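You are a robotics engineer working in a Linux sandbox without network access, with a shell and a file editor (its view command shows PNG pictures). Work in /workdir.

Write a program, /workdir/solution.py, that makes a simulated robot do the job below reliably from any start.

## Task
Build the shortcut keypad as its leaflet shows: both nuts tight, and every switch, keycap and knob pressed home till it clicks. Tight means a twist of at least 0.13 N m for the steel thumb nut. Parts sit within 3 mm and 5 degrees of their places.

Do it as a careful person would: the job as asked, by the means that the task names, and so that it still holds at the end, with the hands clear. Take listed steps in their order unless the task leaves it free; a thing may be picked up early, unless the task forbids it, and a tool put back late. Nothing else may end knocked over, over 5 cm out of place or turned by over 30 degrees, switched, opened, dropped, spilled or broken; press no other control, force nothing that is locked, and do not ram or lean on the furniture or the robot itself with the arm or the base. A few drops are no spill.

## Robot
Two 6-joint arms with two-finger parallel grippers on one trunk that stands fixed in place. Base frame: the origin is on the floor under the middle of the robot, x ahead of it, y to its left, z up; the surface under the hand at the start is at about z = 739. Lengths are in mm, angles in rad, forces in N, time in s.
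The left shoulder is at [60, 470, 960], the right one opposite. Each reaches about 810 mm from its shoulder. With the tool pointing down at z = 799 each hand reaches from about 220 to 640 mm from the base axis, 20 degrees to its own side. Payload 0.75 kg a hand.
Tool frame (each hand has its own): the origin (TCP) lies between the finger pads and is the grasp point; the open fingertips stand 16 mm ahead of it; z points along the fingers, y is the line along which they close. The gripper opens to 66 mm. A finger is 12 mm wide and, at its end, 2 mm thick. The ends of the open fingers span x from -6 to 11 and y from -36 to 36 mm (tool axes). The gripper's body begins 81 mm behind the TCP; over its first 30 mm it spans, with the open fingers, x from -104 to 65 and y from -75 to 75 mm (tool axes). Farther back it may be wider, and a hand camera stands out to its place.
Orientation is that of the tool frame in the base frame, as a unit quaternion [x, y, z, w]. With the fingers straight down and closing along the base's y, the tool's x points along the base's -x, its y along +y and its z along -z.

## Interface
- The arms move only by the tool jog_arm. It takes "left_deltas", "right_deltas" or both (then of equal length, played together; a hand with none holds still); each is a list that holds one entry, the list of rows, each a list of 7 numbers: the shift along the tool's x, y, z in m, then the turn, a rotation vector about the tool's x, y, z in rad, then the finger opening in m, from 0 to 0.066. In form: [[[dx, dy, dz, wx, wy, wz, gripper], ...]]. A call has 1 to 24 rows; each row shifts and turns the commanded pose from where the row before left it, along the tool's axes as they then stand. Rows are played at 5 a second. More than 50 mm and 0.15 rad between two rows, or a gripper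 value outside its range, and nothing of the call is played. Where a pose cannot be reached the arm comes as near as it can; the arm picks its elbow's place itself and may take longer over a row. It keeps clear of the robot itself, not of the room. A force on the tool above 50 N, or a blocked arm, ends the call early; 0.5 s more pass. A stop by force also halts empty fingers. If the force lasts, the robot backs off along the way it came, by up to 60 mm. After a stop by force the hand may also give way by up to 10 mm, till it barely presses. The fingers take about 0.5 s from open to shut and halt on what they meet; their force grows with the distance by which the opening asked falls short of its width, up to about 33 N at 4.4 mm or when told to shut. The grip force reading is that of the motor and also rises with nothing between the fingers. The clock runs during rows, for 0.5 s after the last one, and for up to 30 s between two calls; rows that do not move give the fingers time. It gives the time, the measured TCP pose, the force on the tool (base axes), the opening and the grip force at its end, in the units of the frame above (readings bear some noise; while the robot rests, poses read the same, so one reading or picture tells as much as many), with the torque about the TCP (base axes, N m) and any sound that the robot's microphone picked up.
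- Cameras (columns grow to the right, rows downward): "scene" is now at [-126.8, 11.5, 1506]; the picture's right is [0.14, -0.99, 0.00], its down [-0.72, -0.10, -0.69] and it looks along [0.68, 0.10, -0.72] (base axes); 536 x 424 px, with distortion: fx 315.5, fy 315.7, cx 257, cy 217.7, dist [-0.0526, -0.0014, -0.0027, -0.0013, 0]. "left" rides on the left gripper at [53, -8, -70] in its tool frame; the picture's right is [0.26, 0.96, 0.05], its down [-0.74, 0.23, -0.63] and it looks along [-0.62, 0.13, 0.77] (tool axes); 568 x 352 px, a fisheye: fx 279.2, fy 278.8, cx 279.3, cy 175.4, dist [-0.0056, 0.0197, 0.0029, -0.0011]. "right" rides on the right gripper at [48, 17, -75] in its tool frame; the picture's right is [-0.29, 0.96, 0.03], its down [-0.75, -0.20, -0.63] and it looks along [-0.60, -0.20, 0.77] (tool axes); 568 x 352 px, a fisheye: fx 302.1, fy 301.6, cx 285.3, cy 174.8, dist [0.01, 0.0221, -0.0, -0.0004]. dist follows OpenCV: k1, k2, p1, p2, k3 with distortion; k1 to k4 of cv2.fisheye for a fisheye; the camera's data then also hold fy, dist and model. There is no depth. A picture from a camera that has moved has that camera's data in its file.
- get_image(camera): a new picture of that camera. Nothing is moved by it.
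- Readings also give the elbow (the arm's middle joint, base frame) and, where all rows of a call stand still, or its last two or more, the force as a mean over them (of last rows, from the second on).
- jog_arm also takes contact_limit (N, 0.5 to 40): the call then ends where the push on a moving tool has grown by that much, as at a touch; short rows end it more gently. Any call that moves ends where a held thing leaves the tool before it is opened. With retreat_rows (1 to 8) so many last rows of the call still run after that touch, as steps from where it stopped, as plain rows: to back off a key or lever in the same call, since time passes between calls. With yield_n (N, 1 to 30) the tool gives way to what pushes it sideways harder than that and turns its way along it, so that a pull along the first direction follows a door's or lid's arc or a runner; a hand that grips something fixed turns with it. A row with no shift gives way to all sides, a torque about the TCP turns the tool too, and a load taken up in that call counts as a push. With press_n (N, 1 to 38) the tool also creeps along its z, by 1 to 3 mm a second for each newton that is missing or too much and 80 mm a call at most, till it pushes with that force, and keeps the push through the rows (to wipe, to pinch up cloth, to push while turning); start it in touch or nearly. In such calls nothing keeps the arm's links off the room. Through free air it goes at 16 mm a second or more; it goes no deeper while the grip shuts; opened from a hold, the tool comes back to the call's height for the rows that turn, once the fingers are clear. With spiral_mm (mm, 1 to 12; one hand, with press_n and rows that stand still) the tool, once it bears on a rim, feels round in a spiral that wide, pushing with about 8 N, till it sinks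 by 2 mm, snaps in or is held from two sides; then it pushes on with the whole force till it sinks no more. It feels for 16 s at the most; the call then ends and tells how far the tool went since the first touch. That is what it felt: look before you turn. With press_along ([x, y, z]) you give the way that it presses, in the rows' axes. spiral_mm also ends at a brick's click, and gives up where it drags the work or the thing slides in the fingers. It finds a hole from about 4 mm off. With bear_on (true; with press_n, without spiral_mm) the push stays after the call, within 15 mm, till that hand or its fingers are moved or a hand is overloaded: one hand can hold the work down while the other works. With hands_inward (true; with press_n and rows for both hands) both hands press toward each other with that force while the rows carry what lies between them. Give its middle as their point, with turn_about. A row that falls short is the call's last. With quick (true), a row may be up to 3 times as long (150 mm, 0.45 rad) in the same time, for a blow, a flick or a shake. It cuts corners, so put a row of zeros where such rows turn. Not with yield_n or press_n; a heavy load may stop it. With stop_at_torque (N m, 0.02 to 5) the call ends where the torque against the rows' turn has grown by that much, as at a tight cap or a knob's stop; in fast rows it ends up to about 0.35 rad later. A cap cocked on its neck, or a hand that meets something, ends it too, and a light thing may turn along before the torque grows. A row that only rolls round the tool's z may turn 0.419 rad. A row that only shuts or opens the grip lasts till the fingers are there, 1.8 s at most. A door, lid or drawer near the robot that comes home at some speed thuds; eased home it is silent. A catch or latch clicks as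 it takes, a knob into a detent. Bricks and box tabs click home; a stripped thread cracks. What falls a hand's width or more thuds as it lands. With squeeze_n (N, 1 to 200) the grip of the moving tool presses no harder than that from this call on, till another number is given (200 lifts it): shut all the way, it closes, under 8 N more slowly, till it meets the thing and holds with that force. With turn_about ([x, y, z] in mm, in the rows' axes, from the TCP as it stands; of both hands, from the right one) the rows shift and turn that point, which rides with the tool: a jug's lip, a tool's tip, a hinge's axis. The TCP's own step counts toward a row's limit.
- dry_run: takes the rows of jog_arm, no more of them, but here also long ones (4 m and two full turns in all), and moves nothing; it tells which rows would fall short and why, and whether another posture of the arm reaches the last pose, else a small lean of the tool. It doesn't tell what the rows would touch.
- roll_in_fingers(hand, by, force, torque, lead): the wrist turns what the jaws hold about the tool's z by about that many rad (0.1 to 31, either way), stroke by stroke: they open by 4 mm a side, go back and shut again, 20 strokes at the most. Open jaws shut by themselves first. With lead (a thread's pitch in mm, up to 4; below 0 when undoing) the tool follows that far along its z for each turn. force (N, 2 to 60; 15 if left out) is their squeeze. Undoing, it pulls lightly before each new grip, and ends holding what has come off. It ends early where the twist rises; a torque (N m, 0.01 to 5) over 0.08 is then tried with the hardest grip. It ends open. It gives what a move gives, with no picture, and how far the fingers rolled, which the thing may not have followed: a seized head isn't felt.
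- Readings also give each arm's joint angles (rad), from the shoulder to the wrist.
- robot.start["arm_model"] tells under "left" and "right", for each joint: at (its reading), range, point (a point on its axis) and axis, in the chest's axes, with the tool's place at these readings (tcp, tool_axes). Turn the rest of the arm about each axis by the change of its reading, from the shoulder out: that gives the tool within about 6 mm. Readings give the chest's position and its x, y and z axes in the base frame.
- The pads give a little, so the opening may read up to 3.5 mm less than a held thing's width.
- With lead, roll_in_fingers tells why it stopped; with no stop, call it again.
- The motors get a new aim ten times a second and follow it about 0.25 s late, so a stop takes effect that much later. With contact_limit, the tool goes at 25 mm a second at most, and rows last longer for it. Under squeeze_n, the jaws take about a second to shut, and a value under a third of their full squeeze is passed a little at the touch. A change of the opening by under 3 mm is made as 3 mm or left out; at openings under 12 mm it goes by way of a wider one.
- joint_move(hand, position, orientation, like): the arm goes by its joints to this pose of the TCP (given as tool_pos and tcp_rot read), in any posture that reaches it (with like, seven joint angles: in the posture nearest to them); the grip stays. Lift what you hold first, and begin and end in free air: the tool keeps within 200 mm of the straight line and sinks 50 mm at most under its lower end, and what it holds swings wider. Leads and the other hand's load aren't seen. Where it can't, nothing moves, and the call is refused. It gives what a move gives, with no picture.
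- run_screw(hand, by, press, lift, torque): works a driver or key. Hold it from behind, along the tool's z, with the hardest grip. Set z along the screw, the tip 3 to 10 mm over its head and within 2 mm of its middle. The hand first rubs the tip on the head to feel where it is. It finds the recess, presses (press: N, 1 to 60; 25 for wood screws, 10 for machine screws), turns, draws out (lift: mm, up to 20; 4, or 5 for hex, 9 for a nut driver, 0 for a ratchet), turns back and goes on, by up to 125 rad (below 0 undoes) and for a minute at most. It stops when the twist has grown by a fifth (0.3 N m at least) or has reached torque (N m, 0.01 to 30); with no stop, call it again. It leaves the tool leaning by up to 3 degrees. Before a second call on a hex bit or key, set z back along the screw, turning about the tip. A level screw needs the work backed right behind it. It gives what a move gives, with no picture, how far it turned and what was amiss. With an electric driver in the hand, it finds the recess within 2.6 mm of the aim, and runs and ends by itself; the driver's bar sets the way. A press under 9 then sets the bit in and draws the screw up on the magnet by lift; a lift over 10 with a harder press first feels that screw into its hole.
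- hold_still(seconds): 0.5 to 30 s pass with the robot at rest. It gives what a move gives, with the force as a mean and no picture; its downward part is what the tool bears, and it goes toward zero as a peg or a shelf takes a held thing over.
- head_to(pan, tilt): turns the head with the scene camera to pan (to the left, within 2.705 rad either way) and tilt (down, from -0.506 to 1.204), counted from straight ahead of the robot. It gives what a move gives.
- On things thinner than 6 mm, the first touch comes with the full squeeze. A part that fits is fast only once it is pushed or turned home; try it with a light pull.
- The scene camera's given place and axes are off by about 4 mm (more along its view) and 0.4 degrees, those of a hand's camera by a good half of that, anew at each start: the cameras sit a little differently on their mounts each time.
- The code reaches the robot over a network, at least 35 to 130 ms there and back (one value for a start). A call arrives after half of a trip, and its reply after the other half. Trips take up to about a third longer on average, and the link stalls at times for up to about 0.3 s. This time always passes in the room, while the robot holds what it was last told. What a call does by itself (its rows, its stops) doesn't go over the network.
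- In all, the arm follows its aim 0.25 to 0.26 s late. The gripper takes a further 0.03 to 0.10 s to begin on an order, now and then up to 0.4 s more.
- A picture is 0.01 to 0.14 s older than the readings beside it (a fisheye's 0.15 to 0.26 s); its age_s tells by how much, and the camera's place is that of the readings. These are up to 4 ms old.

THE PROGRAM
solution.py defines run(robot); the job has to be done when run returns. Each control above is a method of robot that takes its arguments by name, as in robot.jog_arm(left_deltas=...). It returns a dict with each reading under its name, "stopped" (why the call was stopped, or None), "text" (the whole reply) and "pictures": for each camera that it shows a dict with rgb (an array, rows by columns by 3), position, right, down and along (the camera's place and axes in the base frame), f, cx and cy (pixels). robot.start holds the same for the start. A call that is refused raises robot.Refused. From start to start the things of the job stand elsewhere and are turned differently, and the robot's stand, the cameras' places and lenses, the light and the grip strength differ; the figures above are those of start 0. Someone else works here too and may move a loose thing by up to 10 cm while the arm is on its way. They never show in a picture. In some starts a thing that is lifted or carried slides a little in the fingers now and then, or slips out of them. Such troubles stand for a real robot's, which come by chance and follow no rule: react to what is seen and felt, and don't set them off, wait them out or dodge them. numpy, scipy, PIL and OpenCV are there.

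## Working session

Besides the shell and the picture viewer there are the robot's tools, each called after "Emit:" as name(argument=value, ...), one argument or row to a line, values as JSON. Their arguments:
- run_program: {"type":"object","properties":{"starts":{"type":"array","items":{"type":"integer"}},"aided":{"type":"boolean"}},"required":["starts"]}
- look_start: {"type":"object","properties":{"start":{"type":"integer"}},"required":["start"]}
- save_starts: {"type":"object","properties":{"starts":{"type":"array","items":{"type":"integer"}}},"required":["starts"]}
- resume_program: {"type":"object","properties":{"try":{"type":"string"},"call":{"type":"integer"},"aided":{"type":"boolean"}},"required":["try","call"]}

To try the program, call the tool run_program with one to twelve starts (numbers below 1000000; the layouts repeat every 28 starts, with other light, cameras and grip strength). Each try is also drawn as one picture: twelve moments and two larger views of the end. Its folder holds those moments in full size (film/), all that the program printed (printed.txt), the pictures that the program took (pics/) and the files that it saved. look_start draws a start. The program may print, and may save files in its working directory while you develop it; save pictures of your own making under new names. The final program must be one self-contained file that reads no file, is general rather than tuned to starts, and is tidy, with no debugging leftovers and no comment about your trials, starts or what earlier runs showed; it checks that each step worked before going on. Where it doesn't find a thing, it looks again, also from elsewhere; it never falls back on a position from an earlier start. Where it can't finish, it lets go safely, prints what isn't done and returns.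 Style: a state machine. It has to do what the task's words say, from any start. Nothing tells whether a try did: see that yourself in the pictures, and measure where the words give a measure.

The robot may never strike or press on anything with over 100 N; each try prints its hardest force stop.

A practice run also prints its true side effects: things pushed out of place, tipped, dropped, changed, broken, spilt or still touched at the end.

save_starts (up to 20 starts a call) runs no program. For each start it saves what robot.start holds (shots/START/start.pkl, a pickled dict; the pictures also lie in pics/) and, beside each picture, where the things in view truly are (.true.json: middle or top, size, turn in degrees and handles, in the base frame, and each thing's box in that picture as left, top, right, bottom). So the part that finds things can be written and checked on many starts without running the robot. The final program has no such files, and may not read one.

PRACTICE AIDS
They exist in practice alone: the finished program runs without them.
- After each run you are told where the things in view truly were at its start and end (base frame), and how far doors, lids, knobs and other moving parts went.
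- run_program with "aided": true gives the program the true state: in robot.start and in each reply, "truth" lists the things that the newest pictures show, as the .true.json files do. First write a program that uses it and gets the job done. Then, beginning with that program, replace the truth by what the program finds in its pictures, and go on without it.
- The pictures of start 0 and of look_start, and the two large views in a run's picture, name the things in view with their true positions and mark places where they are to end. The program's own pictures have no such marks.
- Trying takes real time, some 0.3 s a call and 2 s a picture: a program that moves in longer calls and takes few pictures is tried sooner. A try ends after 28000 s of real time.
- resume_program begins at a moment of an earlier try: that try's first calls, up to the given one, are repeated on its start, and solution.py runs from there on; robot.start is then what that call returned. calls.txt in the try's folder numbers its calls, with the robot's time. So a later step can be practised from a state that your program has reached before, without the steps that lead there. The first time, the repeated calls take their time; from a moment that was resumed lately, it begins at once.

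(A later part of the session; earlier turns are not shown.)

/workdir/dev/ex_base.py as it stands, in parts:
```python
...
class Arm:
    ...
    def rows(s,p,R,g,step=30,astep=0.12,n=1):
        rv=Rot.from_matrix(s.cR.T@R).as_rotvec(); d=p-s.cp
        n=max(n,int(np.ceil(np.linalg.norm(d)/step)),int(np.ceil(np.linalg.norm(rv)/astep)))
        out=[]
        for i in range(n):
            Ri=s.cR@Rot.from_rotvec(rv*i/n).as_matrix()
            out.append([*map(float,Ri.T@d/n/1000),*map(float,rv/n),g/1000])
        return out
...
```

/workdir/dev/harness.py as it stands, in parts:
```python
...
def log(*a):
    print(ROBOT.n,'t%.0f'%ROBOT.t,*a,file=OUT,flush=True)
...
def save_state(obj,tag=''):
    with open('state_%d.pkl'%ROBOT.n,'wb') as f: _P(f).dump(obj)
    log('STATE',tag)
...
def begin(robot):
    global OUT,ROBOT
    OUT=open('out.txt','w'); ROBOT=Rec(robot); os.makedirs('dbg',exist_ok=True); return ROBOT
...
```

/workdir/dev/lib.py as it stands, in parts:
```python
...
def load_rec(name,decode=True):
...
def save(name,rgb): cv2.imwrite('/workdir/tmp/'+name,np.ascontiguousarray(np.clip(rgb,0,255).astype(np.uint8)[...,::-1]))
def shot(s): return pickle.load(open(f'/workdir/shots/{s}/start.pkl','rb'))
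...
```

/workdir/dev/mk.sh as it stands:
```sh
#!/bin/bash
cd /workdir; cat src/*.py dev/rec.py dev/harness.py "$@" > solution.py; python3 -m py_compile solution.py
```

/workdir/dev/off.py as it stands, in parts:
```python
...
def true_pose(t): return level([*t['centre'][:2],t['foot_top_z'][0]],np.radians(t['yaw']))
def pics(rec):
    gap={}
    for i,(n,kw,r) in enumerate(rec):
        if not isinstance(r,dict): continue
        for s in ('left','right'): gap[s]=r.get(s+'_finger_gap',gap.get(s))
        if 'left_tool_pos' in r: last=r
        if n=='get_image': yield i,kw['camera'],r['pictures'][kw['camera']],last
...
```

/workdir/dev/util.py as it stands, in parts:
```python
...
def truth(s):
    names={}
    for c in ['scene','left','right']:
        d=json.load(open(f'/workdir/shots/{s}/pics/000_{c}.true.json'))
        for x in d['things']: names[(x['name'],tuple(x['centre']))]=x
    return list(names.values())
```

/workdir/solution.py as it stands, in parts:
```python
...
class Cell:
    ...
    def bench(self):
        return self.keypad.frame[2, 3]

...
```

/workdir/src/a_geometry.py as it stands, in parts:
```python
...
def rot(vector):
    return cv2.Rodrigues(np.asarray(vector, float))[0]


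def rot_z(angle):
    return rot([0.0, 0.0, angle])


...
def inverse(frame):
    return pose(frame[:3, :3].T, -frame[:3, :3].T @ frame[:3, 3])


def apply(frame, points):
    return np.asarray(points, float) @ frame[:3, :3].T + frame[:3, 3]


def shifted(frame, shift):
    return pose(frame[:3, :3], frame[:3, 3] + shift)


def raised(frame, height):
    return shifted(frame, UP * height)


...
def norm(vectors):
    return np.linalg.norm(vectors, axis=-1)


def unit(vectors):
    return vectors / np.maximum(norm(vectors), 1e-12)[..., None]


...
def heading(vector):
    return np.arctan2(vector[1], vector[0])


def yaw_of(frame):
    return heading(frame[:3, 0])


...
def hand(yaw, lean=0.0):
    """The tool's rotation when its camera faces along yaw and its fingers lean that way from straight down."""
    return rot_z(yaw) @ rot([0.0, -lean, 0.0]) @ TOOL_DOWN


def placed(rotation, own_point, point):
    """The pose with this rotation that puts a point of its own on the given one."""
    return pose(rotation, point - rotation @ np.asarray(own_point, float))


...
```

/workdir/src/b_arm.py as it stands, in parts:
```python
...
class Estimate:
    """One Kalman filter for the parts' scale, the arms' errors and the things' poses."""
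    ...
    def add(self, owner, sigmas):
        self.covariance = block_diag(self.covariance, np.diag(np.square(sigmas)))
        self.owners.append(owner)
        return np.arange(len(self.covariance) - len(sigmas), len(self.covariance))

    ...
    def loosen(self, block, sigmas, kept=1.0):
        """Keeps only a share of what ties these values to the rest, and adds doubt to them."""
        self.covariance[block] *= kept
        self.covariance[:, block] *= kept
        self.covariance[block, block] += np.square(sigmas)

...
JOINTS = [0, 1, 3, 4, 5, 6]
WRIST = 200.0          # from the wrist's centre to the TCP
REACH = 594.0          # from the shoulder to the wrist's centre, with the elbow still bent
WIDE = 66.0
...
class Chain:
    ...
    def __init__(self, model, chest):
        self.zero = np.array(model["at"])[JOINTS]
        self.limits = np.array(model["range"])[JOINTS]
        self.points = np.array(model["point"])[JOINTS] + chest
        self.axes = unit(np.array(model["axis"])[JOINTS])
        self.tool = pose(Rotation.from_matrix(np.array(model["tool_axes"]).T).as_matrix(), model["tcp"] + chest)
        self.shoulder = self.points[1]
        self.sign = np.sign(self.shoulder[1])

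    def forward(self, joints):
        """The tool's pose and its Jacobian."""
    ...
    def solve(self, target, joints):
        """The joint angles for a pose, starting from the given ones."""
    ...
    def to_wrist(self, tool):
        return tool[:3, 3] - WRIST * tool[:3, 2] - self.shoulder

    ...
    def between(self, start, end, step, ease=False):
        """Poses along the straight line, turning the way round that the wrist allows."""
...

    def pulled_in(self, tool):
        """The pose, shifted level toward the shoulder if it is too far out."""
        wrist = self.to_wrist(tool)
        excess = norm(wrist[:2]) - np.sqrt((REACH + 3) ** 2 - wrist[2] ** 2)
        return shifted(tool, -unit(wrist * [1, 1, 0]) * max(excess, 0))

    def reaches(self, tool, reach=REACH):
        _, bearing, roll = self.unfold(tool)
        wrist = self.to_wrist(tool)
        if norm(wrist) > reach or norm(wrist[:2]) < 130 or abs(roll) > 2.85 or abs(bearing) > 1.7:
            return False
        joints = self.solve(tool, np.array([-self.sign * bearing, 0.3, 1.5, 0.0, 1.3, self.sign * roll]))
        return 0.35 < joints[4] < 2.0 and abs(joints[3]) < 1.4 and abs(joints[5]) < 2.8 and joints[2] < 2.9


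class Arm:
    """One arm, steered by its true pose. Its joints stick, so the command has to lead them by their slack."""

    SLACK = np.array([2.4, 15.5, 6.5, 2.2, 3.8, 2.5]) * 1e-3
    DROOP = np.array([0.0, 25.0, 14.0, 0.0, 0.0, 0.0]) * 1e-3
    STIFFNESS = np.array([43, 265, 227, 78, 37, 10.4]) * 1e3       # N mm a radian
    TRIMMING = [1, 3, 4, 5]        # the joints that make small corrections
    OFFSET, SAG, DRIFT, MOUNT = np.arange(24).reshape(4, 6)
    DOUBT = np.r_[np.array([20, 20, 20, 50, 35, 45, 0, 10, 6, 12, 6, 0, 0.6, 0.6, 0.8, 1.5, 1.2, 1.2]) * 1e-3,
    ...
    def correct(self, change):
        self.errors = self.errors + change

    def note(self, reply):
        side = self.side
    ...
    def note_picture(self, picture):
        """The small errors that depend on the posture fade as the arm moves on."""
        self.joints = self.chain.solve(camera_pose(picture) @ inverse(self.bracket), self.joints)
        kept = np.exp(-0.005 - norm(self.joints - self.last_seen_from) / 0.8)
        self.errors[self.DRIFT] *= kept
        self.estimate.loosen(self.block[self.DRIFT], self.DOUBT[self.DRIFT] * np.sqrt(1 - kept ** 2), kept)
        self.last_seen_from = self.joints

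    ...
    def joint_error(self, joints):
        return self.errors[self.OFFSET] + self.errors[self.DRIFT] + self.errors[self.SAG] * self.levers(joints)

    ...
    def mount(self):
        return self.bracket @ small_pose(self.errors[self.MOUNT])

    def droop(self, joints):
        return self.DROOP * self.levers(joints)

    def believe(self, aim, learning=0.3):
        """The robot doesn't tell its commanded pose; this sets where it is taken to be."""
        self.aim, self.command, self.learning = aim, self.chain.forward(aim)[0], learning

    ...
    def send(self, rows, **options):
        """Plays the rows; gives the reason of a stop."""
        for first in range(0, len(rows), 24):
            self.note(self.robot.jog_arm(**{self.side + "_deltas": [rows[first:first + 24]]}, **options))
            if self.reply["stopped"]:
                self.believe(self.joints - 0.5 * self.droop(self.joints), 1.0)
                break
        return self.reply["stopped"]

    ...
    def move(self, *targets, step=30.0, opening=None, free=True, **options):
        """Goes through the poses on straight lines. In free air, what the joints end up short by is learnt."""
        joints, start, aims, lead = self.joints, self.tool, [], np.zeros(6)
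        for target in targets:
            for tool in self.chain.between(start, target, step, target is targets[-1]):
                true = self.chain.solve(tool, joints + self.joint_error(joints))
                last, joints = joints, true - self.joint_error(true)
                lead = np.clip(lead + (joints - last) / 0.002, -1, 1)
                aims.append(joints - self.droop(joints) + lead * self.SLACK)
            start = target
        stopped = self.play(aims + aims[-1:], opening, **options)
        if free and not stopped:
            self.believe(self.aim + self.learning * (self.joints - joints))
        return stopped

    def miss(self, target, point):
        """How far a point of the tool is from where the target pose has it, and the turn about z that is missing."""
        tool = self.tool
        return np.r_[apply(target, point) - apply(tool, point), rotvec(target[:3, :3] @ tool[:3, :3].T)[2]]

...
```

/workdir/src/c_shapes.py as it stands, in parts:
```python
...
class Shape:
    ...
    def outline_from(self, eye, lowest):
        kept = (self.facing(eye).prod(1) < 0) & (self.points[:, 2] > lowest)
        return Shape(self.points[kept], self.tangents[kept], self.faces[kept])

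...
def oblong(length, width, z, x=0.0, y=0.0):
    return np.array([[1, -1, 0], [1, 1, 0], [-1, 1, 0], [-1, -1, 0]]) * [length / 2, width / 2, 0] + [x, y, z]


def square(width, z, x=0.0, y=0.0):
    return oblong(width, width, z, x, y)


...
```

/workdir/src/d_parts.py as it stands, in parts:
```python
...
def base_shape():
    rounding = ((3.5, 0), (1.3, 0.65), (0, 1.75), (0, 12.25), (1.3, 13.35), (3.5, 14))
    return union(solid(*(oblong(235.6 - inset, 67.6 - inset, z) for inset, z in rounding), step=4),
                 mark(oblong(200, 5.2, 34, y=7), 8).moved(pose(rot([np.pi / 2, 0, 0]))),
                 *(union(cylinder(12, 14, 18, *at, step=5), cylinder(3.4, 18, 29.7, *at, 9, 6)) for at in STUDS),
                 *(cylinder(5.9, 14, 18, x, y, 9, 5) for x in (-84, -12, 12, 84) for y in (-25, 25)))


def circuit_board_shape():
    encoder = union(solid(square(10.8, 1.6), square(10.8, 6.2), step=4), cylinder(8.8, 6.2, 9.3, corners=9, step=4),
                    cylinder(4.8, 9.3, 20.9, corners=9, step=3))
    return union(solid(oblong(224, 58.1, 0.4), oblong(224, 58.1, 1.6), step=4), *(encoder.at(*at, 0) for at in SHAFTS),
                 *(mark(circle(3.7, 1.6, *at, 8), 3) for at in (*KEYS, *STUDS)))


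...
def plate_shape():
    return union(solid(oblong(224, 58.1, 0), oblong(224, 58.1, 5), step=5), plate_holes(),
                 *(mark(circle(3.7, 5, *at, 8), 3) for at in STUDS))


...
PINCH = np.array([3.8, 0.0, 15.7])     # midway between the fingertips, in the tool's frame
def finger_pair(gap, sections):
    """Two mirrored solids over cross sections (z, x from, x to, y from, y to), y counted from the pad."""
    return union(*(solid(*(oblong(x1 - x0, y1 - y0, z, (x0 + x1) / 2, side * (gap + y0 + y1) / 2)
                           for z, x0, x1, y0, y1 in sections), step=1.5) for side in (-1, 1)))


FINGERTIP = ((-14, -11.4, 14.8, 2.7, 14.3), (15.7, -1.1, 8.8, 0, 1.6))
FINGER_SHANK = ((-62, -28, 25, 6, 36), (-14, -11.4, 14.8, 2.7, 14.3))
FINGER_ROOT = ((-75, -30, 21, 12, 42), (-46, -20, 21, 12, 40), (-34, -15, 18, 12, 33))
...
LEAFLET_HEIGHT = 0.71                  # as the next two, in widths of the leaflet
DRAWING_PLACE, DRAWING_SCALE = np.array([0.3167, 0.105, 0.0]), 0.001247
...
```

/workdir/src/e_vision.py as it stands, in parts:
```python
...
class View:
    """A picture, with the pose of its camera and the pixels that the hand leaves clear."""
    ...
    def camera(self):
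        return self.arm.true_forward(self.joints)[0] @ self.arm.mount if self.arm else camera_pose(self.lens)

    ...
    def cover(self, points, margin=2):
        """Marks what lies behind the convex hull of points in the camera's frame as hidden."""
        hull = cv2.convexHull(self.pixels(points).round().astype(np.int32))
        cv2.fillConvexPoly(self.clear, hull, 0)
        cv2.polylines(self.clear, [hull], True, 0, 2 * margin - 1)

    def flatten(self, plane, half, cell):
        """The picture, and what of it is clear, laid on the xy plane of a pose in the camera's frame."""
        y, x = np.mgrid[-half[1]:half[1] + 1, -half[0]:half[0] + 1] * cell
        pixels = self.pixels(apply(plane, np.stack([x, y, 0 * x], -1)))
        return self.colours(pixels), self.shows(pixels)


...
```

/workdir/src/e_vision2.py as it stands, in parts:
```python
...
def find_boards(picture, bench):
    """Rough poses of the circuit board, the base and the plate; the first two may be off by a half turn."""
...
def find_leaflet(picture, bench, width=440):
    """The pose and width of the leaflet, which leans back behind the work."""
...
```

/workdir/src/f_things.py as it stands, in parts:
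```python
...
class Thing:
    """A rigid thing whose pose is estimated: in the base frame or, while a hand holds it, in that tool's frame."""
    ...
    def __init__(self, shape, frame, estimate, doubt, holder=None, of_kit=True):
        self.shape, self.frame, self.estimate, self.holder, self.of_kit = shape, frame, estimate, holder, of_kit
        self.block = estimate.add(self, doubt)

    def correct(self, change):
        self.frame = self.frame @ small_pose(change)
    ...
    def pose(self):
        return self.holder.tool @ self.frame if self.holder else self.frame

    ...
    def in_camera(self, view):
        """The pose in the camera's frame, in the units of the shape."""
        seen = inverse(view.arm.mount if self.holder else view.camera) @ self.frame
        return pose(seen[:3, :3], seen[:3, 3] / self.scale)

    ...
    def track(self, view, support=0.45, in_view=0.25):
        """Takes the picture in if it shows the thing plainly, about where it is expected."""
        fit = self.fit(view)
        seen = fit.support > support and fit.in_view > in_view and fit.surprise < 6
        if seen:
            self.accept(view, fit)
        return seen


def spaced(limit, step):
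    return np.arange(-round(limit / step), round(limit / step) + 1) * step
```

```bash
cd /workdir && cp -r src src_old && python3 - <<'E'
import re
p='src/b_arm.py'; s=open(p).read()
s=s.replace('''WRIST = 200.0          # from the wrist's centre to the TCP
''','''UPPER_ARM, FOREARM = 305.9, 300.0
WRIST = 200.0          # from the wrist's centre to the TCP
''')
s=s.replace('''        self.sign = np.sign(self.shoulder[1])
''','''        self.sign = np.sign(self.shoulder[1])
        self.reach = REACH
''')
a=s.index('    def pulled_in'); b=s.index('class Arm:')
s=s[:a]+'''    def pulled_in(self, tool):
        """The pose, shifted level toward the shoulder if it is too far out."""
        wrist = self.to_wrist(tool)
        excess = norm(wrist[:2]) - np.sqrt((self.reach + 3) ** 2 - wrist[2] ** 2)
        return shifted(tool, -unit(wrist * [1, 1, 0]) * max(excess, 0))

    def strain(self, tool):
        """How awkward a pose is for the arm: 0 at ease, infinite out of reach."""
        wrist = self.to_wrist(tool)
        length, bearing = norm(wrist), heading(wrist)
        if length > self.reach or norm(wrist[:2]) < 150 or abs(bearing) > 1.7:
            return np.inf
        dip = np.arccos((FOREARM ** 2 + length ** 2 - UPPER_ARM ** 2) / (2 * FOREARM * length)) - np.arcsin(wrist[2] / length)
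        on_forearm = (rot_z(bearing) @ rot([0, dip, 0])).T @ tool[:3, :3]
        twist, roll = heading(-on_forearm[:0:-1, 2]), heading(-on_forearm[0])
        if not 0.35 < np.arccos(on_forearm[0, 2]) < 2.05 or abs(twist) > 1.4 or abs(roll) > 2.8:
            return np.inf
        return max(0.0, length + 35 - self.reach) / 200 + 0.02 * abs(roll)


'''+s[b:]
s=s.replace('''        self.errors = self.errors + change
''','''        self.errors = self.errors + change
        self.chain.reach = REACH - 60 * self.errors[2]
''')
s=s.replace('''                self.believe(self.joints - 0.5 * self.droop(self.joints), 1.0)
                break
''','''                self.believe(self.joints - 0.5 * self.droop(self.joints), 1.0)
                break
''').replace('''            if self.reply["stopped"]:
''','''            if self.reply["stopped"] or "out of reach" in self.reply["text"]:
''')
s=s.replace("true = self.chain.solve(tool, joints + self.joint_error(joints))","true = self.chain.solve(self.chain.pulled_in(tool), joints + self.joint_error(joints))")
open(p,'w').write(s)

p='src/f_things.py'; s=open(p).read()
s=s.replace('''        self.block = estimate.add(self, doubt)
''','''        self.block = estimate.add(self, doubt)
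        self.lead = 0.0
''')
s=s.replace('''        return seen


def spaced''','''        return seen

    def turn_round(self):
        self.frame, self.lead = self.frame @ pose(rot_z(np.pi)), -self.lead
        self.estimate.loosen(self.block[[0, 1, 3, 4]], 0.0, -1.0)

    def face_likelier_way(self, view):
        """Adds up, picture by picture, by how much the thing matches better than it would after a half turn."""
        for _ in range(2):
            fit = self.fit(view)
            self.lead += fit.support * fit.in_view
            self.turn_round()
        if self.lead < 0:
            self.turn_round()


def spaced''')
open(p,'w').write(s)
E
cat > src/g_cell.py <<'E'
# ---------------------------------------------------------------- the workplace

class Room:
    """What the hands must keep clear of: the leaflet, the robot's body, and a relief of all that lies on the bench."""

    CELL, MIDDLE, HALF = 3.0, np.array([500.0, 0.0]), np.array([120, 200])
    TALL = 60

    def __init__(self):
        self.relief = np.zeros(2 * self.HALF[::-1] + 1, np.float32)
        self.bench = self.leaflet = self.leaflet_width = None

    def intrusion(self, points):
        """How deep the points go into the margins round the leaflet and the robot's body."""
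        x, y, z = apply(inverse(self.leaflet), points).T
        leaflet = np.minimum.reduce([self.leaflet_width / 2 - np.abs(x), LEAFLET_HEIGHT * self.leaflet_width - y, -z])
        body = np.minimum(185 - points[:, 0], 843 - points[:, 2])
        return max(0.0, leaflet.max() + 14, body.max() + 14)


def hand_points(opening):
    """Points on the outside of a hand, in the tool's frame."""
    fingers = [finger_pair(opening, sections).points[::every] for sections, every in ((FINGERTIP, 3), (FINGER_SHANK, 6))]
    body = [oblong(56, 150, -68), oblong(56, 150, -100), oblong(14, 58, -66, 59), oblong(14, 58, -95, 59),
            oblong(24, 44, -100, -92), oblong(24, 44, -140, -92), square(70, -235), oblong(56, 50, -68)]
    return np.vstack(fingers + body)


class Cell:
    """The robot and what it knows of its workplace."""

    CRUISE = 72.0      # the fingertips' height over the bench on their way

    def __init__(self, robot):
        self.robot = robot
        self.estimate = Estimate()
        self.arms = [Arm(robot, side, self.estimate) for side in ("left", "right")]
        self.room = Room()
        self.keypad = self.circuit_board = self.plate = self.leaflet = None

    def look(self, arm, at_fingers=False):
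        picture = self.robot.get_image(camera=arm.side)["pictures"][arm.side]
        arm.note_picture(picture)
        view = View(picture, arm)
        if at_fingers:
            tips = finger_pair(arm.gap, FINGERTIP).outline_from(arm.mount[:3, 3], FINGERTIP[0][0] + 0.5)
            Thing(tips, pose(), self.estimate, [0.15, 0.15, 0.3, 0.002, 0.002, 0.002], arm, False).track(view)
        for sections in (FINGERTIP, FINGER_SHANK, FINGER_ROOT):
            for points in np.split(finger_pair(arm.gap, sections).points, 2):
                view.cover(apply(inverse(arm.mount), points))
        return view

    def cruising(self, arm, tool):
        return arm.chain.pulled_in(raised(tool, max(0.0, self.room.bench + self.CRUISE - apply(tool, PINCH)[2])))

    def travel(self, arm, target, **options):
        """Goes up, across and down, by way of the open middle of the bench where the straight way is too tight."""
        for other in self.arms:
            if other is not arm:
                self.park(other)
        start, end, hull = self.cruising(arm, arm.tool), self.cruising(arm, target), hand_points(WIDE)
        out, back = (arm.chain.pulled_in(shifted(tool, [np.clip(tool[0, 3], 320, 440) - tool[0, 3], 0, 0]))
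                     for tool in (start, end))

        def tightness(route):
            return sum(self.room.intrusion(apply(tool, hull))
                       for leg in zip(route, route[1:]) for tool in arm.chain.between(*leg, 30)[:-1])

        route = min(([start, end], [start, out, end], [start, back, end], [start, out, back, end]), key=tightness)
        return arm.move(*route, target, **options)

    def park(self, arm):
        home = pose(hand(0.0), [300, arm.chain.sign * 470, 900])
        if norm(arm.tool[:3, 3] - home[:3, 3]) > 60:
            x, _, z = arm.tool[:3, 3]
            arm.move(raised(arm.tool, max(0.0, 860 - z)), shifted(arm.tool, [min(0.0, 470 - x), 0, max(0.0, 860 - z)]), home, step=40)

    def outlook(self, point, distance, turn=0.0, lean=-0.1, slant=0.3, arms=None):
        """The arm and the pose that show a point in the clear part of the picture, about as turned and leant as asked."""
        options, hull = [], hand_points(WIDE)
        for arm in arms or self.arms:
            eye, bearing = arm.mount[:3, 3], heading(point - arm.chain.shoulder)
            sight = eye + distance * unit(np.array([-np.tan(slant), eye[1] / (eye[2] - PINCH[2]), 1]))
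            for yaw, more in itertools.product(spaced(1.2, 0.4), np.arange(0, 1.0, 0.08)):
                tool = placed(hand(bearing + turn + yaw, lean + more), sight, point)
                cost = arm.chain.strain(tool)
                if cost < np.inf:
                    options.append((0.3 * cost + more + 0.2 * abs(yaw) + self.room.intrusion(apply(tool, hull) + [15, 0, 0]) / 10, arm, tool))
        if not options:
            return self.outlook(point, distance + 40, turn, lean, slant + 0.05, arms)
        return min(options, key=lambda option: option[0])[1:]

    def view_of(self, point, distance, **options):
        arm, tool = self.outlook(np.asarray(point, float), distance, **options)
        self.travel(arm, self.cruising(arm, tool), opening=WIDE, step=35)
        return self.look(arm)

    def first_look(self, bench=739.0):
        """Finds the big things with the head's camera."""
        for arm in self.arms:
            self.park(arm)
        self.robot.head_to(pan=0.0, tilt=0.9)
        self.overview = self.robot.get_image(camera="scene")["pictures"]["scene"]
        self.circuit_board, self.keypad, self.plate = (
            Thing(shape, frame, self.estimate, [12, 8, 10, tilt, tilt, 0.05]) for (_, frame), shape, tilt in
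            zip(find_boards(self.overview, bench), (circuit_board_shape(), base_shape(), plate_shape()), (0.04, 1e-4, 0.04)))
        self.place_leaflet()

    def place_leaflet(self):
        room = self.room
        room.bench = self.keypad.frame[2, 3]
        _, room.leaflet, room.leaflet_width = find_leaflet(self.overview, room.bench)

    def track_boards(self, view):
        for thing in sorted((self.keypad, self.circuit_board, self.plate), key=lambda t: norm(t.in_camera(view)[:3, 3])):
            if norm(thing.in_camera(view)[:3, 3]) < 380:
                if thing.lead < 0.8:
                    thing.face_likelier_way(view)
                thing.track(view)

    def calibrate(self, arm):
        """Looks at a board and at the base with the wrist bent many ways, which shows the errors of the joints."""
        board = min(self.circuit_board, self.plate, key=lambda thing: norm(thing.pose[:3, 3] - arm.chain.shoulder))
        poses = ((board, 0, 0, 0), (board, 0.9, 0, 0.4), (board, 2.2, 0.3, 0), (board, 1.2, -0.3, 0), (board, -1.2, 0, -0.4),
                 (board, -2.3, 0.1, 0.3), (self.keypad, -0.7, 0.2, 0), (self.keypad, 0.7, 0.3, 0))
        for number, (thing, roll, lean, side) in enumerate(poses):
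            point = thing.pose[:3, 3]
            turn = rot_z(heading(point - arm.chain.shoulder)) @ rot([side, -lean, 0]) @ hand(roll)
            tool = self.cruising(arm, placed(turn, [-30, 0, 120], point))
            while self.room.intrusion(apply(tool, hand_points(WIDE)) + [30, 0, 0]) > 0 and tool[0, 3] > 400:
                tool = shifted(tool, [-10, 0, 0])
            if arm.chain.strain(shifted(tool, -10 * unit(arm.chain.to_wrist(tool)))) < np.inf:
                self.travel(arm, tool, step=35)
                self.track_boards(self.look(arm, number < 2))
                self.room.bench = self.keypad.frame[2, 3]


E
cat > dev/ex12.py <<'E'
def run(robot):
    robot=begin(robot); c=Cell(robot)
    c.first_look()
    c.keypad.name='base'; c.plate.name='plate'; c.circuit_board.name='board'
    for a in c.arms: c.calibrate(a)
    c.place_leaflet(); r=c.room
    save_state(c,'calibrated')
    for j,y in enumerate((-360,-180,0,180,360)):
        for x in (250,350,450,550,660)[::(-1)**j]:
            c.track_boards(c.view_of([x,y,r.bench],240))
        if j in (1,3):
            p=apply(r.leaflet,DRAWING_PLACE*r.leaflet_width); a=c.arms[j==1]
            c.track_boards(c.view_of(p,230,turn=-heading(p-a.chain.shoulder),lean=0.2,slant=0.75,arms=[a]))
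    for a in c.arms: c.park(a)
    save_state(c,'surveyed')
E
cat >> dev/harness.py <<'E'
_move=Arm.move
def _logged_move(self,*t,**k):
    s=_move(self,*t,**k); m=self.miss(t[-1],PINCH)
    if norm(m[:3])>3.5 or s: log('   move',self.side,t[-1][:3,3],'miss',m,s)
    return s
Arm.move=_logged_move
E
dev/mk.sh dev/ex12.py
```

```text
(no output)
```

Emit:
run_program(
  starts=[28,35],
  aided=true,
)

```text
start 28: the program ran to its end; ended at 159 s after 95 calls; force stops 0; side effects: none; picture: runs/035_start28/film.png
truly, at the start (base frame, mm): keypad base middle [575.0, 106.0, 753.0], turned -76.0 degrees; keypad circuit board middle [401.0, -58.0, 749.0], turned -91.0 degrees; switch plate middle [367.0, 244.0, 762.0], turned -75.0 degrees; steel thumb nut middle [446.0, 207.0, 744.0], turned 48.0 degrees; steel thumb nut middle [393.0, 99.0, 744.0], turned -71.0 degrees; pink key switch middle [510.0, 263.0, 748.0], turned -145.0 degrees; orange key switch middle [465.0, 1.0, 748.0], turned -21.0 degrees; yellow key switch middle [437.0, 255.0, 748.0], turned 15.0 degrees; red key switch middle [591.0, 410.0, 748.0], turned 41.0 degrees; green key switch middle [428.0, 313.0, 748.0], turned -95.0 degrees; blue key switch middle [308.0, 205.0, 748.0], turned -52.0 degrees; white key switch middle [424.0, 392.0, 748.0], turned 22.0 degrees; pink keycap middle [600.0, 325.0, 744.0], turned 82.0 degrees; yellow keycap middle [476.0, -33.0, 744.0], turned 4.0 degrees; green keycap middle [462.0, 118.0, 744.0], turned -80.0 degrees; blue keycap middle [493.0, -101.0, 744.0], turned -108.0 degrees
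truly, at the end (base frame, mm):

start 35: the program ran to its end; ended at 184 s after 95 calls; force stops 0; side effects: none; picture: runs/035_start35/film.png
truly, at the start (base frame, mm): keypad base middle [434.0, -18.0, 752.0], turned -67.0 degrees; keypad circuit board middle [581.0, 357.0, 747.0], turned -174.0 degrees; switch plate middle [320.0, -108.0, 750.0], turned 92.0 degrees; steel thumb nut middle [252.0, -30.0, 742.0], turned -169.0 degrees; steel thumb nut middle [516.0, -221.0, 742.0], turned -148.0 degrees; blue key switch middle [258.0, 98.0, 746.0], turned 22.0 degrees; yellow key switch middle [299.0, 315.0, 746.0], turned 152.0 degrees; green key switch middle [548.0, 51.0, 746.0], turned 15.0 degrees; pink key switch middle [250.0, 313.0, 746.0], turned -23.0 degrees; red key switch middle [356.0, 230.0, 746.0], turned 91.0 degrees; white key switch middle [376.0, 138.0, 746.0], turned 66.0 degrees; blue keycap middle [400.0, -269.0, 742.0], turned -28.0 degrees; orange keycap middle [415.0, -179.0, 742.0], turned 161.0 degrees; yellow keycap middle [511.0, -164.0, 742.0], turned -38.0 degrees; green keycap middle [263.0, -96.0, 742.0], turned 6.0 degrees; pink keycap middle [538.0, 0.0, 742.0], turned 174.0 degrees
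truly, at the end (base frame, mm): keypad base middle [434.0, -18.0, 752.0], turned -67.0 degrees; keypad circuit board middle [581.0, 357.0, 747.0], turned -174.0 degrees; switch plate middle [320.0, -108.0, 750.0], turned 92.0 degrees; green key switch middle [548.0, 51.0, 746.0], turned 15.0 degrees; blue keycap middle [400.0, -269.0, 742.0], turned -28.0 degrees; orange keycap middle [415.0, -179.0, 742.0], turned 161.0 degrees; green keycap middle [263.0, -96.0, 742.0], turned 6.0 degrees; white keycap middle [252.0, 17.0, 742.0], turned 133.0 degrees; green shorts middle [348.0, 529.0, 769.0], its own corners (two of the hem, then the upper outer ends) [[303.0, 558.0, 739.0], [338.0, 447.0, 739.0], [383.0, 488.0, 741.0], [402.0, 523.0, 739.0]], the middle of its top edge [458.0, 510.0, 757.0], 23% lying open; power lead middle [430.0, -510.0, 740.0]; blue network lead middle [444.0, -429.0, 741.0]; power plug middle [506.0, -474.0, 743.0], turned -88.0 degrees; blue network plug middle [478.0, -355.0, 744.0], turned -48.0 degrees; blue network plug middle [527.0, -418.0, 744.0], turned -64.0 degrees; power plug middle [511.0, -571.0, 743.0], turned -88.0 degrees; power plug middle [536.0, -510.0, 743.0], turned -92.0 degrees
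```

```bash
cd /workdir && grep -v ' fit ' runs/035_start28/out.txt | cut -c1-200; grep -v ' fit ' runs/035_start35/out.txt | cut -c1-200;  head -50 runs/035_start35/out.txt
```

```text
17 t38    move left [560.03 150.4  855.19] miss [ 0.    0.46 -6.22  0.  ] None
19 t42    move left [528.62 124.64 849.1 ] miss [-0.49 -0.11  4.91 -0.  ] None
34 t73    move right [471.89   5.79 854.74] miss [-0.17  0.56 -3.91  0.  ] None
36 t76    move right [510.79  -1.39 849.33] miss [-1.86 -2.11 -3.35  0.  ] None
37 t76 STATE calibrated
46 t88    move right [ 621.48 -337.48  898.55] miss [-0.14  2.39 -3.52  0.  ] None
50 t92    move right [ 517.   -165.78  900.75] miss [-0.1  -1.73  4.97 -0.  ] None
52 t94    move right [ 425.96 -161.69  901.93] miss [2.22 1.54 2.32 0.  ] None
58 t102    move right [562.75 -41.73 829.32] miss [-2.66 -2.18 -5.71  0.  ] None
68 t122    move right [487.61 -19.33 891.14] miss [-1.26 -0.57 -3.39  0.  ] None
70 t124    move right [569.28 -33.86 872.99] miss [-1.29  1.07 -3.33  0.  ] None
73 t133    move left [599.49 186.72 890.85] miss [-0.09 -0.12 -5.57  0.  ] None
75 t134    move left [522.24 172.88 900.22] miss [ 2.05 -0.04  7.18 -0.  ] None
83 t144    move left [566.11  41.73 829.32] miss [ 0.92  4.68 -6.42  0.  ] None
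93 t155    move left [624.02 346.15 898.03] miss [ 0.04 -3.56 -2.74 -0.  ] None
95 t158 STATE surveyed
15 t35    move left [549.77 320.84 856.11] miss [ 2.82 -0.1   4.23 -0.  ] None
22 t54    move right [ 299.19 -143.22  865.01] miss [ 4.19  0.63 -0.58  0.01] None
30 t76    move right [258.06 -78.69 844.93] miss [0.84 1.5  3.57 0.  ] None
37 t93 STATE calibrated
46 t106    move right [ 629.37 -343.12  891.86] miss [-0.09  0.5  -3.78  0.  ] None
48 t109    move right [ 604.37 -182.32  885.59] miss [-0.62  0.28 -6.2   0.  ] None
50 t110    move right [ 526.01 -168.49  893.53] miss [-0.07  0.09  8.63  0.  ] None
58 t122    move right [478.74 -53.62 846.96] miss [-0.49 -1.55 -3.55  0.  ] None
61 t130    move left [232.48  -8.01 895.24] miss [-3.77 -0.4  -1.12 -0.  ] None
68 t146    move right [489.46 -27.37 881.06] miss [ 1.76  0.24  3.67 -0.  ] None
70 t147    move right [571.86 -40.9  862.1 ] miss [ 0.04 -1.36 -8.31  0.  ] None
77 t160    move left [439.33 164.19 895.27] miss [-1.92 -1.04  3.7  -0.  ] None
83 t169    move left [505.52  14.34 838.88] miss [-1.45  3.37 -5.55  0.  ] None
91 t178    move left [546.69 341.26 895.27] miss [ 2.77  1.41 -1.93  0.  ] None
93 t180    move left [632.94 345.64 893.42] miss [ 3.08 -3.15 -4.41  0.  ] None
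95 t184 STATE surveyed
6 t14    fit ? s0.96 v1.00 m1.6 [-1.87 -0.89  3.74 -0.01 -0.05  0.1 ]
6 t14    fit board s0.49 v0.92 m2.5 [ 28.18  29.85 -22.8    4.16  -0.55  -2.31]
6 t14    fit board s0.80 v0.94 m2.8 [-31.97 -29.81 -23.62  -3.29  -0.89  -2.25]
6 t14    fit board s0.80 v0.94 m2.8 [-31.97 -29.81 -23.62  -3.29  -0.89  -2.25]
8 t19    fit ? s0.97 v1.00 m0.3 [-0.02  0.    0.09 -0.01 -0.01  0.05]
8 t19    fit board s0.78 v0.93 m2.0 [-3.16 -3.75  5.17 -0.6   1.5   0.81]
8 t19    fit board s0.51 v0.93 m2.0 [ 3.17  3.51  5.53  0.54 -1.49  0.82]
8 t19    fit board s0.78 v0.93 m2.0 [-3.16 -3.75  5.17 -0.6   1.5   0.81]
10 t23    fit board s0.75 v0.94 m1.6 [-1.57  0.47  0.94  0.11  0.24  0.09]
10 t23    fit board s0.52 v0.94 m1.5 [ 1.44 -0.48  0.97 -0.04 -0.29  0.08]
10 t23    fit board s0.75 v0.94 m1.6 [-1.57  0.47  0.94  0.11  0.24  0.09]
12 t26    fit board s0.75 v0.51 m2.1 [-1.4  -0.75  1.48 -0.4   0.03 -0.12]
12 t26    fit board s0.52 v0.47 m1.8 [ 1.05  1.35  0.58  0.45 -0.08 -0.09]
12 t26    fit board s0.75 v0.51 m2.1 [-1.4  -0.75  1.48 -0.4   0.03 -0.12]
14 t32    fit board s0.75 v0.94 m1.8 [-2.05  0.43  2.13  0.23  0.15 -0.06]
15 t35    move left [549.77 320.84 856.11] miss [ 2.82 -0.1   4.23 -0.  ] None
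16 t35    fit board s0.75 v0.82 m1.6 [-0.62  1.    0.09  0.13  0.11  0.03]
18 t39    fit base s0.23 v1.00 m5.7 [-71.5    4.93 -20.07   0.08  -0.04   0.82]
18 t39    fit base s0.22 v1.00 m6.0 [ 74.84  -5.04 -20.68  -0.07   0.     0.81]
18 t39    fit base s0.23 v1.00 m5.7 [-71.5    4.93 -20.07   0.08  -0.04   0.82]
18 t39    fit plate s0.90 v0.93 m2.4 [-28.8   11.12  -7.44   0.3    0.21  -1.68]
18 t39    fit plate s0.47 v0.94 m1.8 [ 18.2  -10.43  -8.3   -0.2    0.17  -1.54]
18 t39    fit plate s0.90 v0.93 m2.4 [-28.8   11.12  -7.44   0.3    0.21  -1.68]
20 t45    fit base s0.35 v0.87 m1.3 [13.03  0.5  -8.91  0.09 -0.21  1.69]
20 t45    fit base s0.33 v0.88 m1.8 [ -6.52   3.3  -18.38  -0.14   0.32   1.7 ]
20 t45    fit base s0.35 v0.87 m1.3 [13.03  0.5  -8.91  0.09 -0.21  1.69]
20 t45    fit plate s0.81 v0.59 m0.6 [ 0.54 -0.05  0.16  0.06 -0.02  0.05]
20 t45    fit plate s0.45 v0.54 m0.6 [-0.6   0.14 -0.07 -0.08  0.04  0.04]
20 t45    fit plate s0.81 v0.59 m0.6 [ 0.54 -0.05  0.16  0.06 -0.02  0.05]
22 t54    move right [ 299.19 -143.22  865.01] miss [ 4.19  0.63 -0.58  0.01] None
23 t54    fit ? s0.97 v1.00 m1.5 [-2.41 -1.14  2.34 -0.16  0.01  0.16]
23 t54    fit plate s0.82 v0.84 m1.9 [16.29 -1.93  0.43 -1.7  -0.4   3.78]
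23 t54    fit plate s0.45 v0.84 m1.3 [-4.21  2.69  0.43  1.82 -0.29  3.46]
23 t54    fit plate s0.82 v0.84 m1.9 [16.29 -1.93  0.43 -1.7  -0.4   3.78]
23 t54    fit base s0.15 v0.58 m7.1 [-41.57 -56.47 -12.12  -0.69   0.14   1.47]
23 t54    fit base s0.15 v0.55 m7.0 [47.42 54.17 -7.87  0.72 -0.17  1.01]
23 t54    fit base s0.15 v0.58 m7.1 [-41.57 -56.47 -12.12  -0.69   0.14   1.47]
25 t60    fit ? s0.84 v1.00 m0.6 [ 0.03 -0.02  0.2  -0.01 -0.06 -0.06]
25 t60    fit plate s0.80 v0.84 m1.9 [ 4.57 -0.69  4.75  0.63 -0.84  0.14]
25 t60    fit base s0.23 v1.00 m5.4 [ -7.7  -45.14 -15.93  -0.06  -0.1    1.8 ]
25 t60    fit base s0.22 v1.00 m5.8 [ 28.01  45.44 -16.6    0.07   0.09   1.95]
25 t60    fit base s0.23 v1.00 m5.4 [ -7.7  -45.14 -15.93  -0.06  -0.1    1.8 ]
27 t66    fit plate s0.92 v0.93 m2.2 [-0.99 -1.57 -0.67 -0.28  0.43 -0.14]
27 t66    fit base s0.18 v0.87 m7.0 [-54.91  49.47  -0.06   0.03   0.02   1.43]
27 t66    fit base s0.18 v0.85 m6.9 [46.01 51.66 -4.83  0.13 -0.03  1.04]
27 t66    fit base s0.18 v0.87 m7.0 [-54.91  49.47  -0.06   0.03   0.02   1.43]
29 t70    fit plate s0.85 v0.82 m1.0 [ 0.65 -0.54 -0.07  0.   -0.08  0.06]
29 t70    fit base s0.23 v0.74 m5.3 [ 2.83 46.25  7.44 -0.01  0.07  1.37]
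29 t70    fit base s0.16 v0.81 m5.2 [-24.64 -40.62  12.17   0.01  -0.06   2.31]
29 t70    fit base s0.23 v0.74 m5.3 [ 2.83 46.25  7.44 -0.01  0.07  1.37]
```

```bash
cd /workdir && python3 - <<'E'
exec(open('dev/off.py').read())
rec=load_rec('035_start35')
p=[p for i,cam,p,l in pics(rec) if cam=='scene'][0]
for sc,P in find_boards(p,739): print(sc,P[:3,3],np.degrees(yaw_of(P)))
save('h.png',cv2.resize(p['rgb'][80:300,60:480],None,fx=2.5,fy=2.5,interpolation=cv2.INTER_CUBIC))
E
python3 dev/show.py '035_start35' 2 1 18 20 34 36
```

```text
0.627473771572113 [556.06 333.31 749.  ] 7.734930234266114
0.42403265833854675 [261.32 -17.87 739.  ] 90.24085273310466
0.25811052322387695 [320.9  -95.28 751.  ] 92.81916281119335
[18, 20]
```

View /workdir/tmp/h.png

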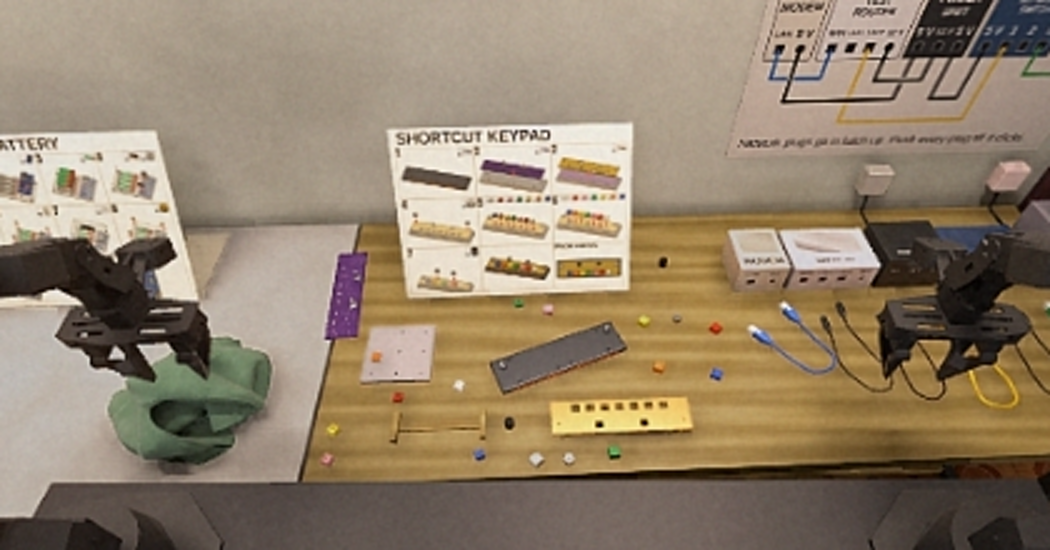

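View /workdir/tmp/m.png

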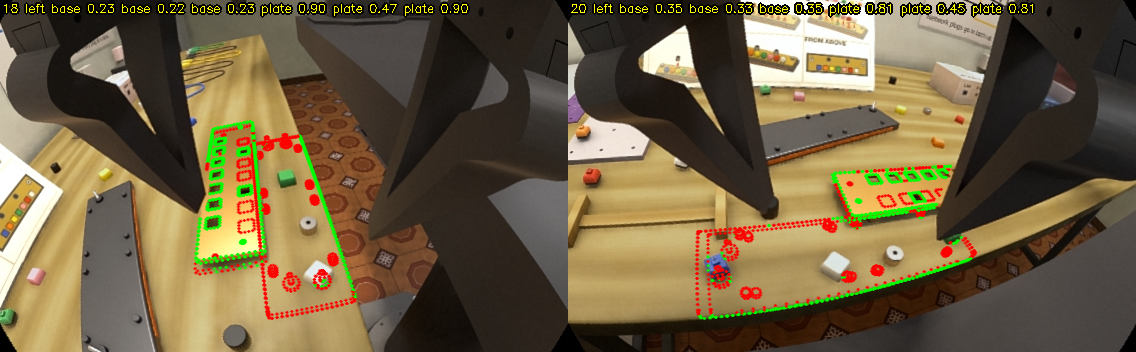

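Emit:
save_starts(
  starts=[29,30,31,32,33,34,36,37,38,39,40,41,42,43,44,45,46,47,48,49],
)

```text
shots/29: start.pkl, pics/000_scene.true.json, pics/000_right.true.json, pics/000_left.true.json
shots/30: start.pkl, pics/000_scene.true.json, pics/000_right.true.json, pics/000_left.true.json
shots/31: start.pkl, pics/000_scene.true.json, pics/000_right.true.json, pics/000_left.true.json
shots/32: start.pkl, pics/000_scene.true.json, pics/000_right.true.json, pics/000_left.true.json
shots/33: start.pkl, pics/000_scene.true.json, pics/000_right.true.json, pics/000_left.true.json
shots/34: start.pkl, pics/000_scene.true.json, pics/000_right.true.json, pics/000_left.true.json
shots/36: start.pkl, pics/000_scene.true.json, pics/000_right.true.json, pics/000_left.true.json
shots/37: start.pkl, pics/000_scene.true.json, pics/000_right.true.json, pics/000_left.true.json
shots/38: start.pkl, pics/000_scene.true.json, pics/000_right.true.json, pics/000_left.true.json
shots/39: start.pkl, pics/000_scene.true.json, pics/000_right.true.json, pics/000_left.true.json
shots/40: start.pkl, pics/000_scene.true.json, pics/000_right.true.json, pics/000_left.true.json
shots/41: start.pkl, pics/000_scene.true.json, pics/000_right.true.json, pics/000_left.true.json
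shots/42: start.pkl, pics/000_scene.true.json, pics/000_right.true.json, pics/000_left.true.json
shots/43: start.pkl, pics/000_scene.true.json, pics/000_right.true.json, pics/000_left.true.json
shots/44: start.pkl, pics/000_scene.true.json, pics/000_right.true.json, pics/000_left.true.json
shots/45: start.pkl, pics/000_scene.true.json, pics/000_right.true.json, pics/000_left.true.json
shots/46: start.pkl, pics/000_scene.true.json, pics/000_right.true.json, pics/000_left.true.json
shots/47: start.pkl, pics/000_scene.true.json, pics/000_right.true.json, pics/000_left.true.json
shots/48: start.pkl, pics/000_scene.true.json, pics/000_right.true.json, pics/000_left.true.json
shots/49: start.pkl, pics/000_scene.true.json, pics/000_right.true.json, pics/000_left.true.json
```

Emit:
save_starts(
  starts=[50,51,52,53,54,55,56,57,58,59,60,61,62,63,64,65,66,67,68,35],
)

```text
shots/50: start.pkl, pics/000_scene.true.json, pics/000_right.true.json, pics/000_left.true.json
shots/51: start.pkl, pics/000_scene.true.json, pics/000_right.true.json, pics/000_left.true.json
shots/52: start.pkl, pics/000_scene.true.json, pics/000_right.true.json, pics/000_left.true.json
shots/53: start.pkl, pics/000_scene.true.json, pics/000_right.true.json, pics/000_left.true.json
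shots/54: start.pkl, pics/000_scene.true.json, pics/000_right.true.json, pics/000_left.true.json
shots/55: start.pkl, pics/000_scene.true.json, pics/000_right.true.json, pics/000_left.true.json
shots/56: start.pkl, pics/000_scene.true.json, pics/000_right.true.json, pics/000_left.true.json
shots/57: start.pkl, pics/000_scene.true.json, pics/000_right.true.json, pics/000_left.true.json
shots/58: start.pkl, pics/000_scene.true.json, pics/000_right.true.json, pics/000_left.true.json
shots/59: start.pkl, pics/000_scene.true.json, pics/000_right.true.json, pics/000_left.true.json
shots/60: start.pkl, pics/000_scene.true.json, pics/000_right.true.json, pics/000_left.true.json
shots/61: start.pkl, pics/000_scene.true.json, pics/000_right.true.json, pics/000_left.true.json
shots/62: start.pkl, pics/000_scene.true.json, pics/000_right.true.json, pics/000_left.true.json
shots/63: start.pkl, pics/000_scene.true.json, pics/000_right.true.json, pics/000_left.true.json
shots/64: start.pkl, pics/000_scene.true.json, pics/000_right.true.json, pics/000_left.true.json
shots/65: start.pkl, pics/000_scene.true.json, pics/000_right.true.json, pics/000_left.true.json
shots/66: start.pkl, pics/000_scene.true.json, pics/000_right.true.json, pics/000_left.true.json
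shots/67: start.pkl, pics/000_scene.true.json, pics/000_right.true.json, pics/000_left.true.json
shots/68: start.pkl, pics/000_scene.true.json, pics/000_right.true.json, pics/000_left.true.json
shots/35: start.pkl, pics/000_scene.true.json, pics/000_right.true.json, pics/000_left.true.json
```

```bash
cd /workdir && cat > tmp/a.py <<'E'
exec(open('dev/off.py').read())
import util
ims=[];rows=[]
for s in sorted(int(x) for x in os.listdir('shots')):
    p=shot(s)['pictures']['scene']; T={t['name']:t for t in util.truth(s)}; v=View(p)
    def col(n,z): return np.median(v.flatten(inverse(v.camera)@true_pose(T[n])@pose(position=[0,0,z]),(20,4),5)[0].reshape(-1,3),0)
    wood=np.median(v.flatten(inverse(v.camera) @ pose(position=[420, 0, 735]), (15, 30), 10)[0].reshape(-1,3),0)
    b=col('keypad base',14); c=col('keypad circuit board',2)
    warm=lambda c:(c[0]-c[2])/c.max()
    T0={t['name']:t for t in util.truth(s%28)}
    rows.append((s,b.max()/wood.max(),warm(b),warm(wood),(b[0]-b[2])/(wood[0]-wood[2]),(min(c[0],c[2])-c[1])/(c.max()+5),(c[2]-c[1])/(c.max()+5),max(norm(np.subtract(T[n]['centre'],T0[n]['centre'])) for n in ('keypad base','switch plate','keypad circuit board'))))
R=np.array(rows); print(np.percentile(R,[0,5,50,95,100],axis=0))
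E
python3 tmp/a.py
```

```text
[[  0.     0.34  -0.14   0.38  -0.18   0.16   0.31   0.  ]
 [  3.35   0.38  -0.06   0.4   -0.08   0.2    0.35   0.  ]
 [ 34.5    0.45   0.06   0.52   0.06   0.28   0.43   0.  ]
 [ 64.65   0.57   0.19   0.67   0.16   0.39   0.5    1.  ]
 [ 68.     0.63   0.21   0.73   0.18   0.43   0.54 324.15]]
```

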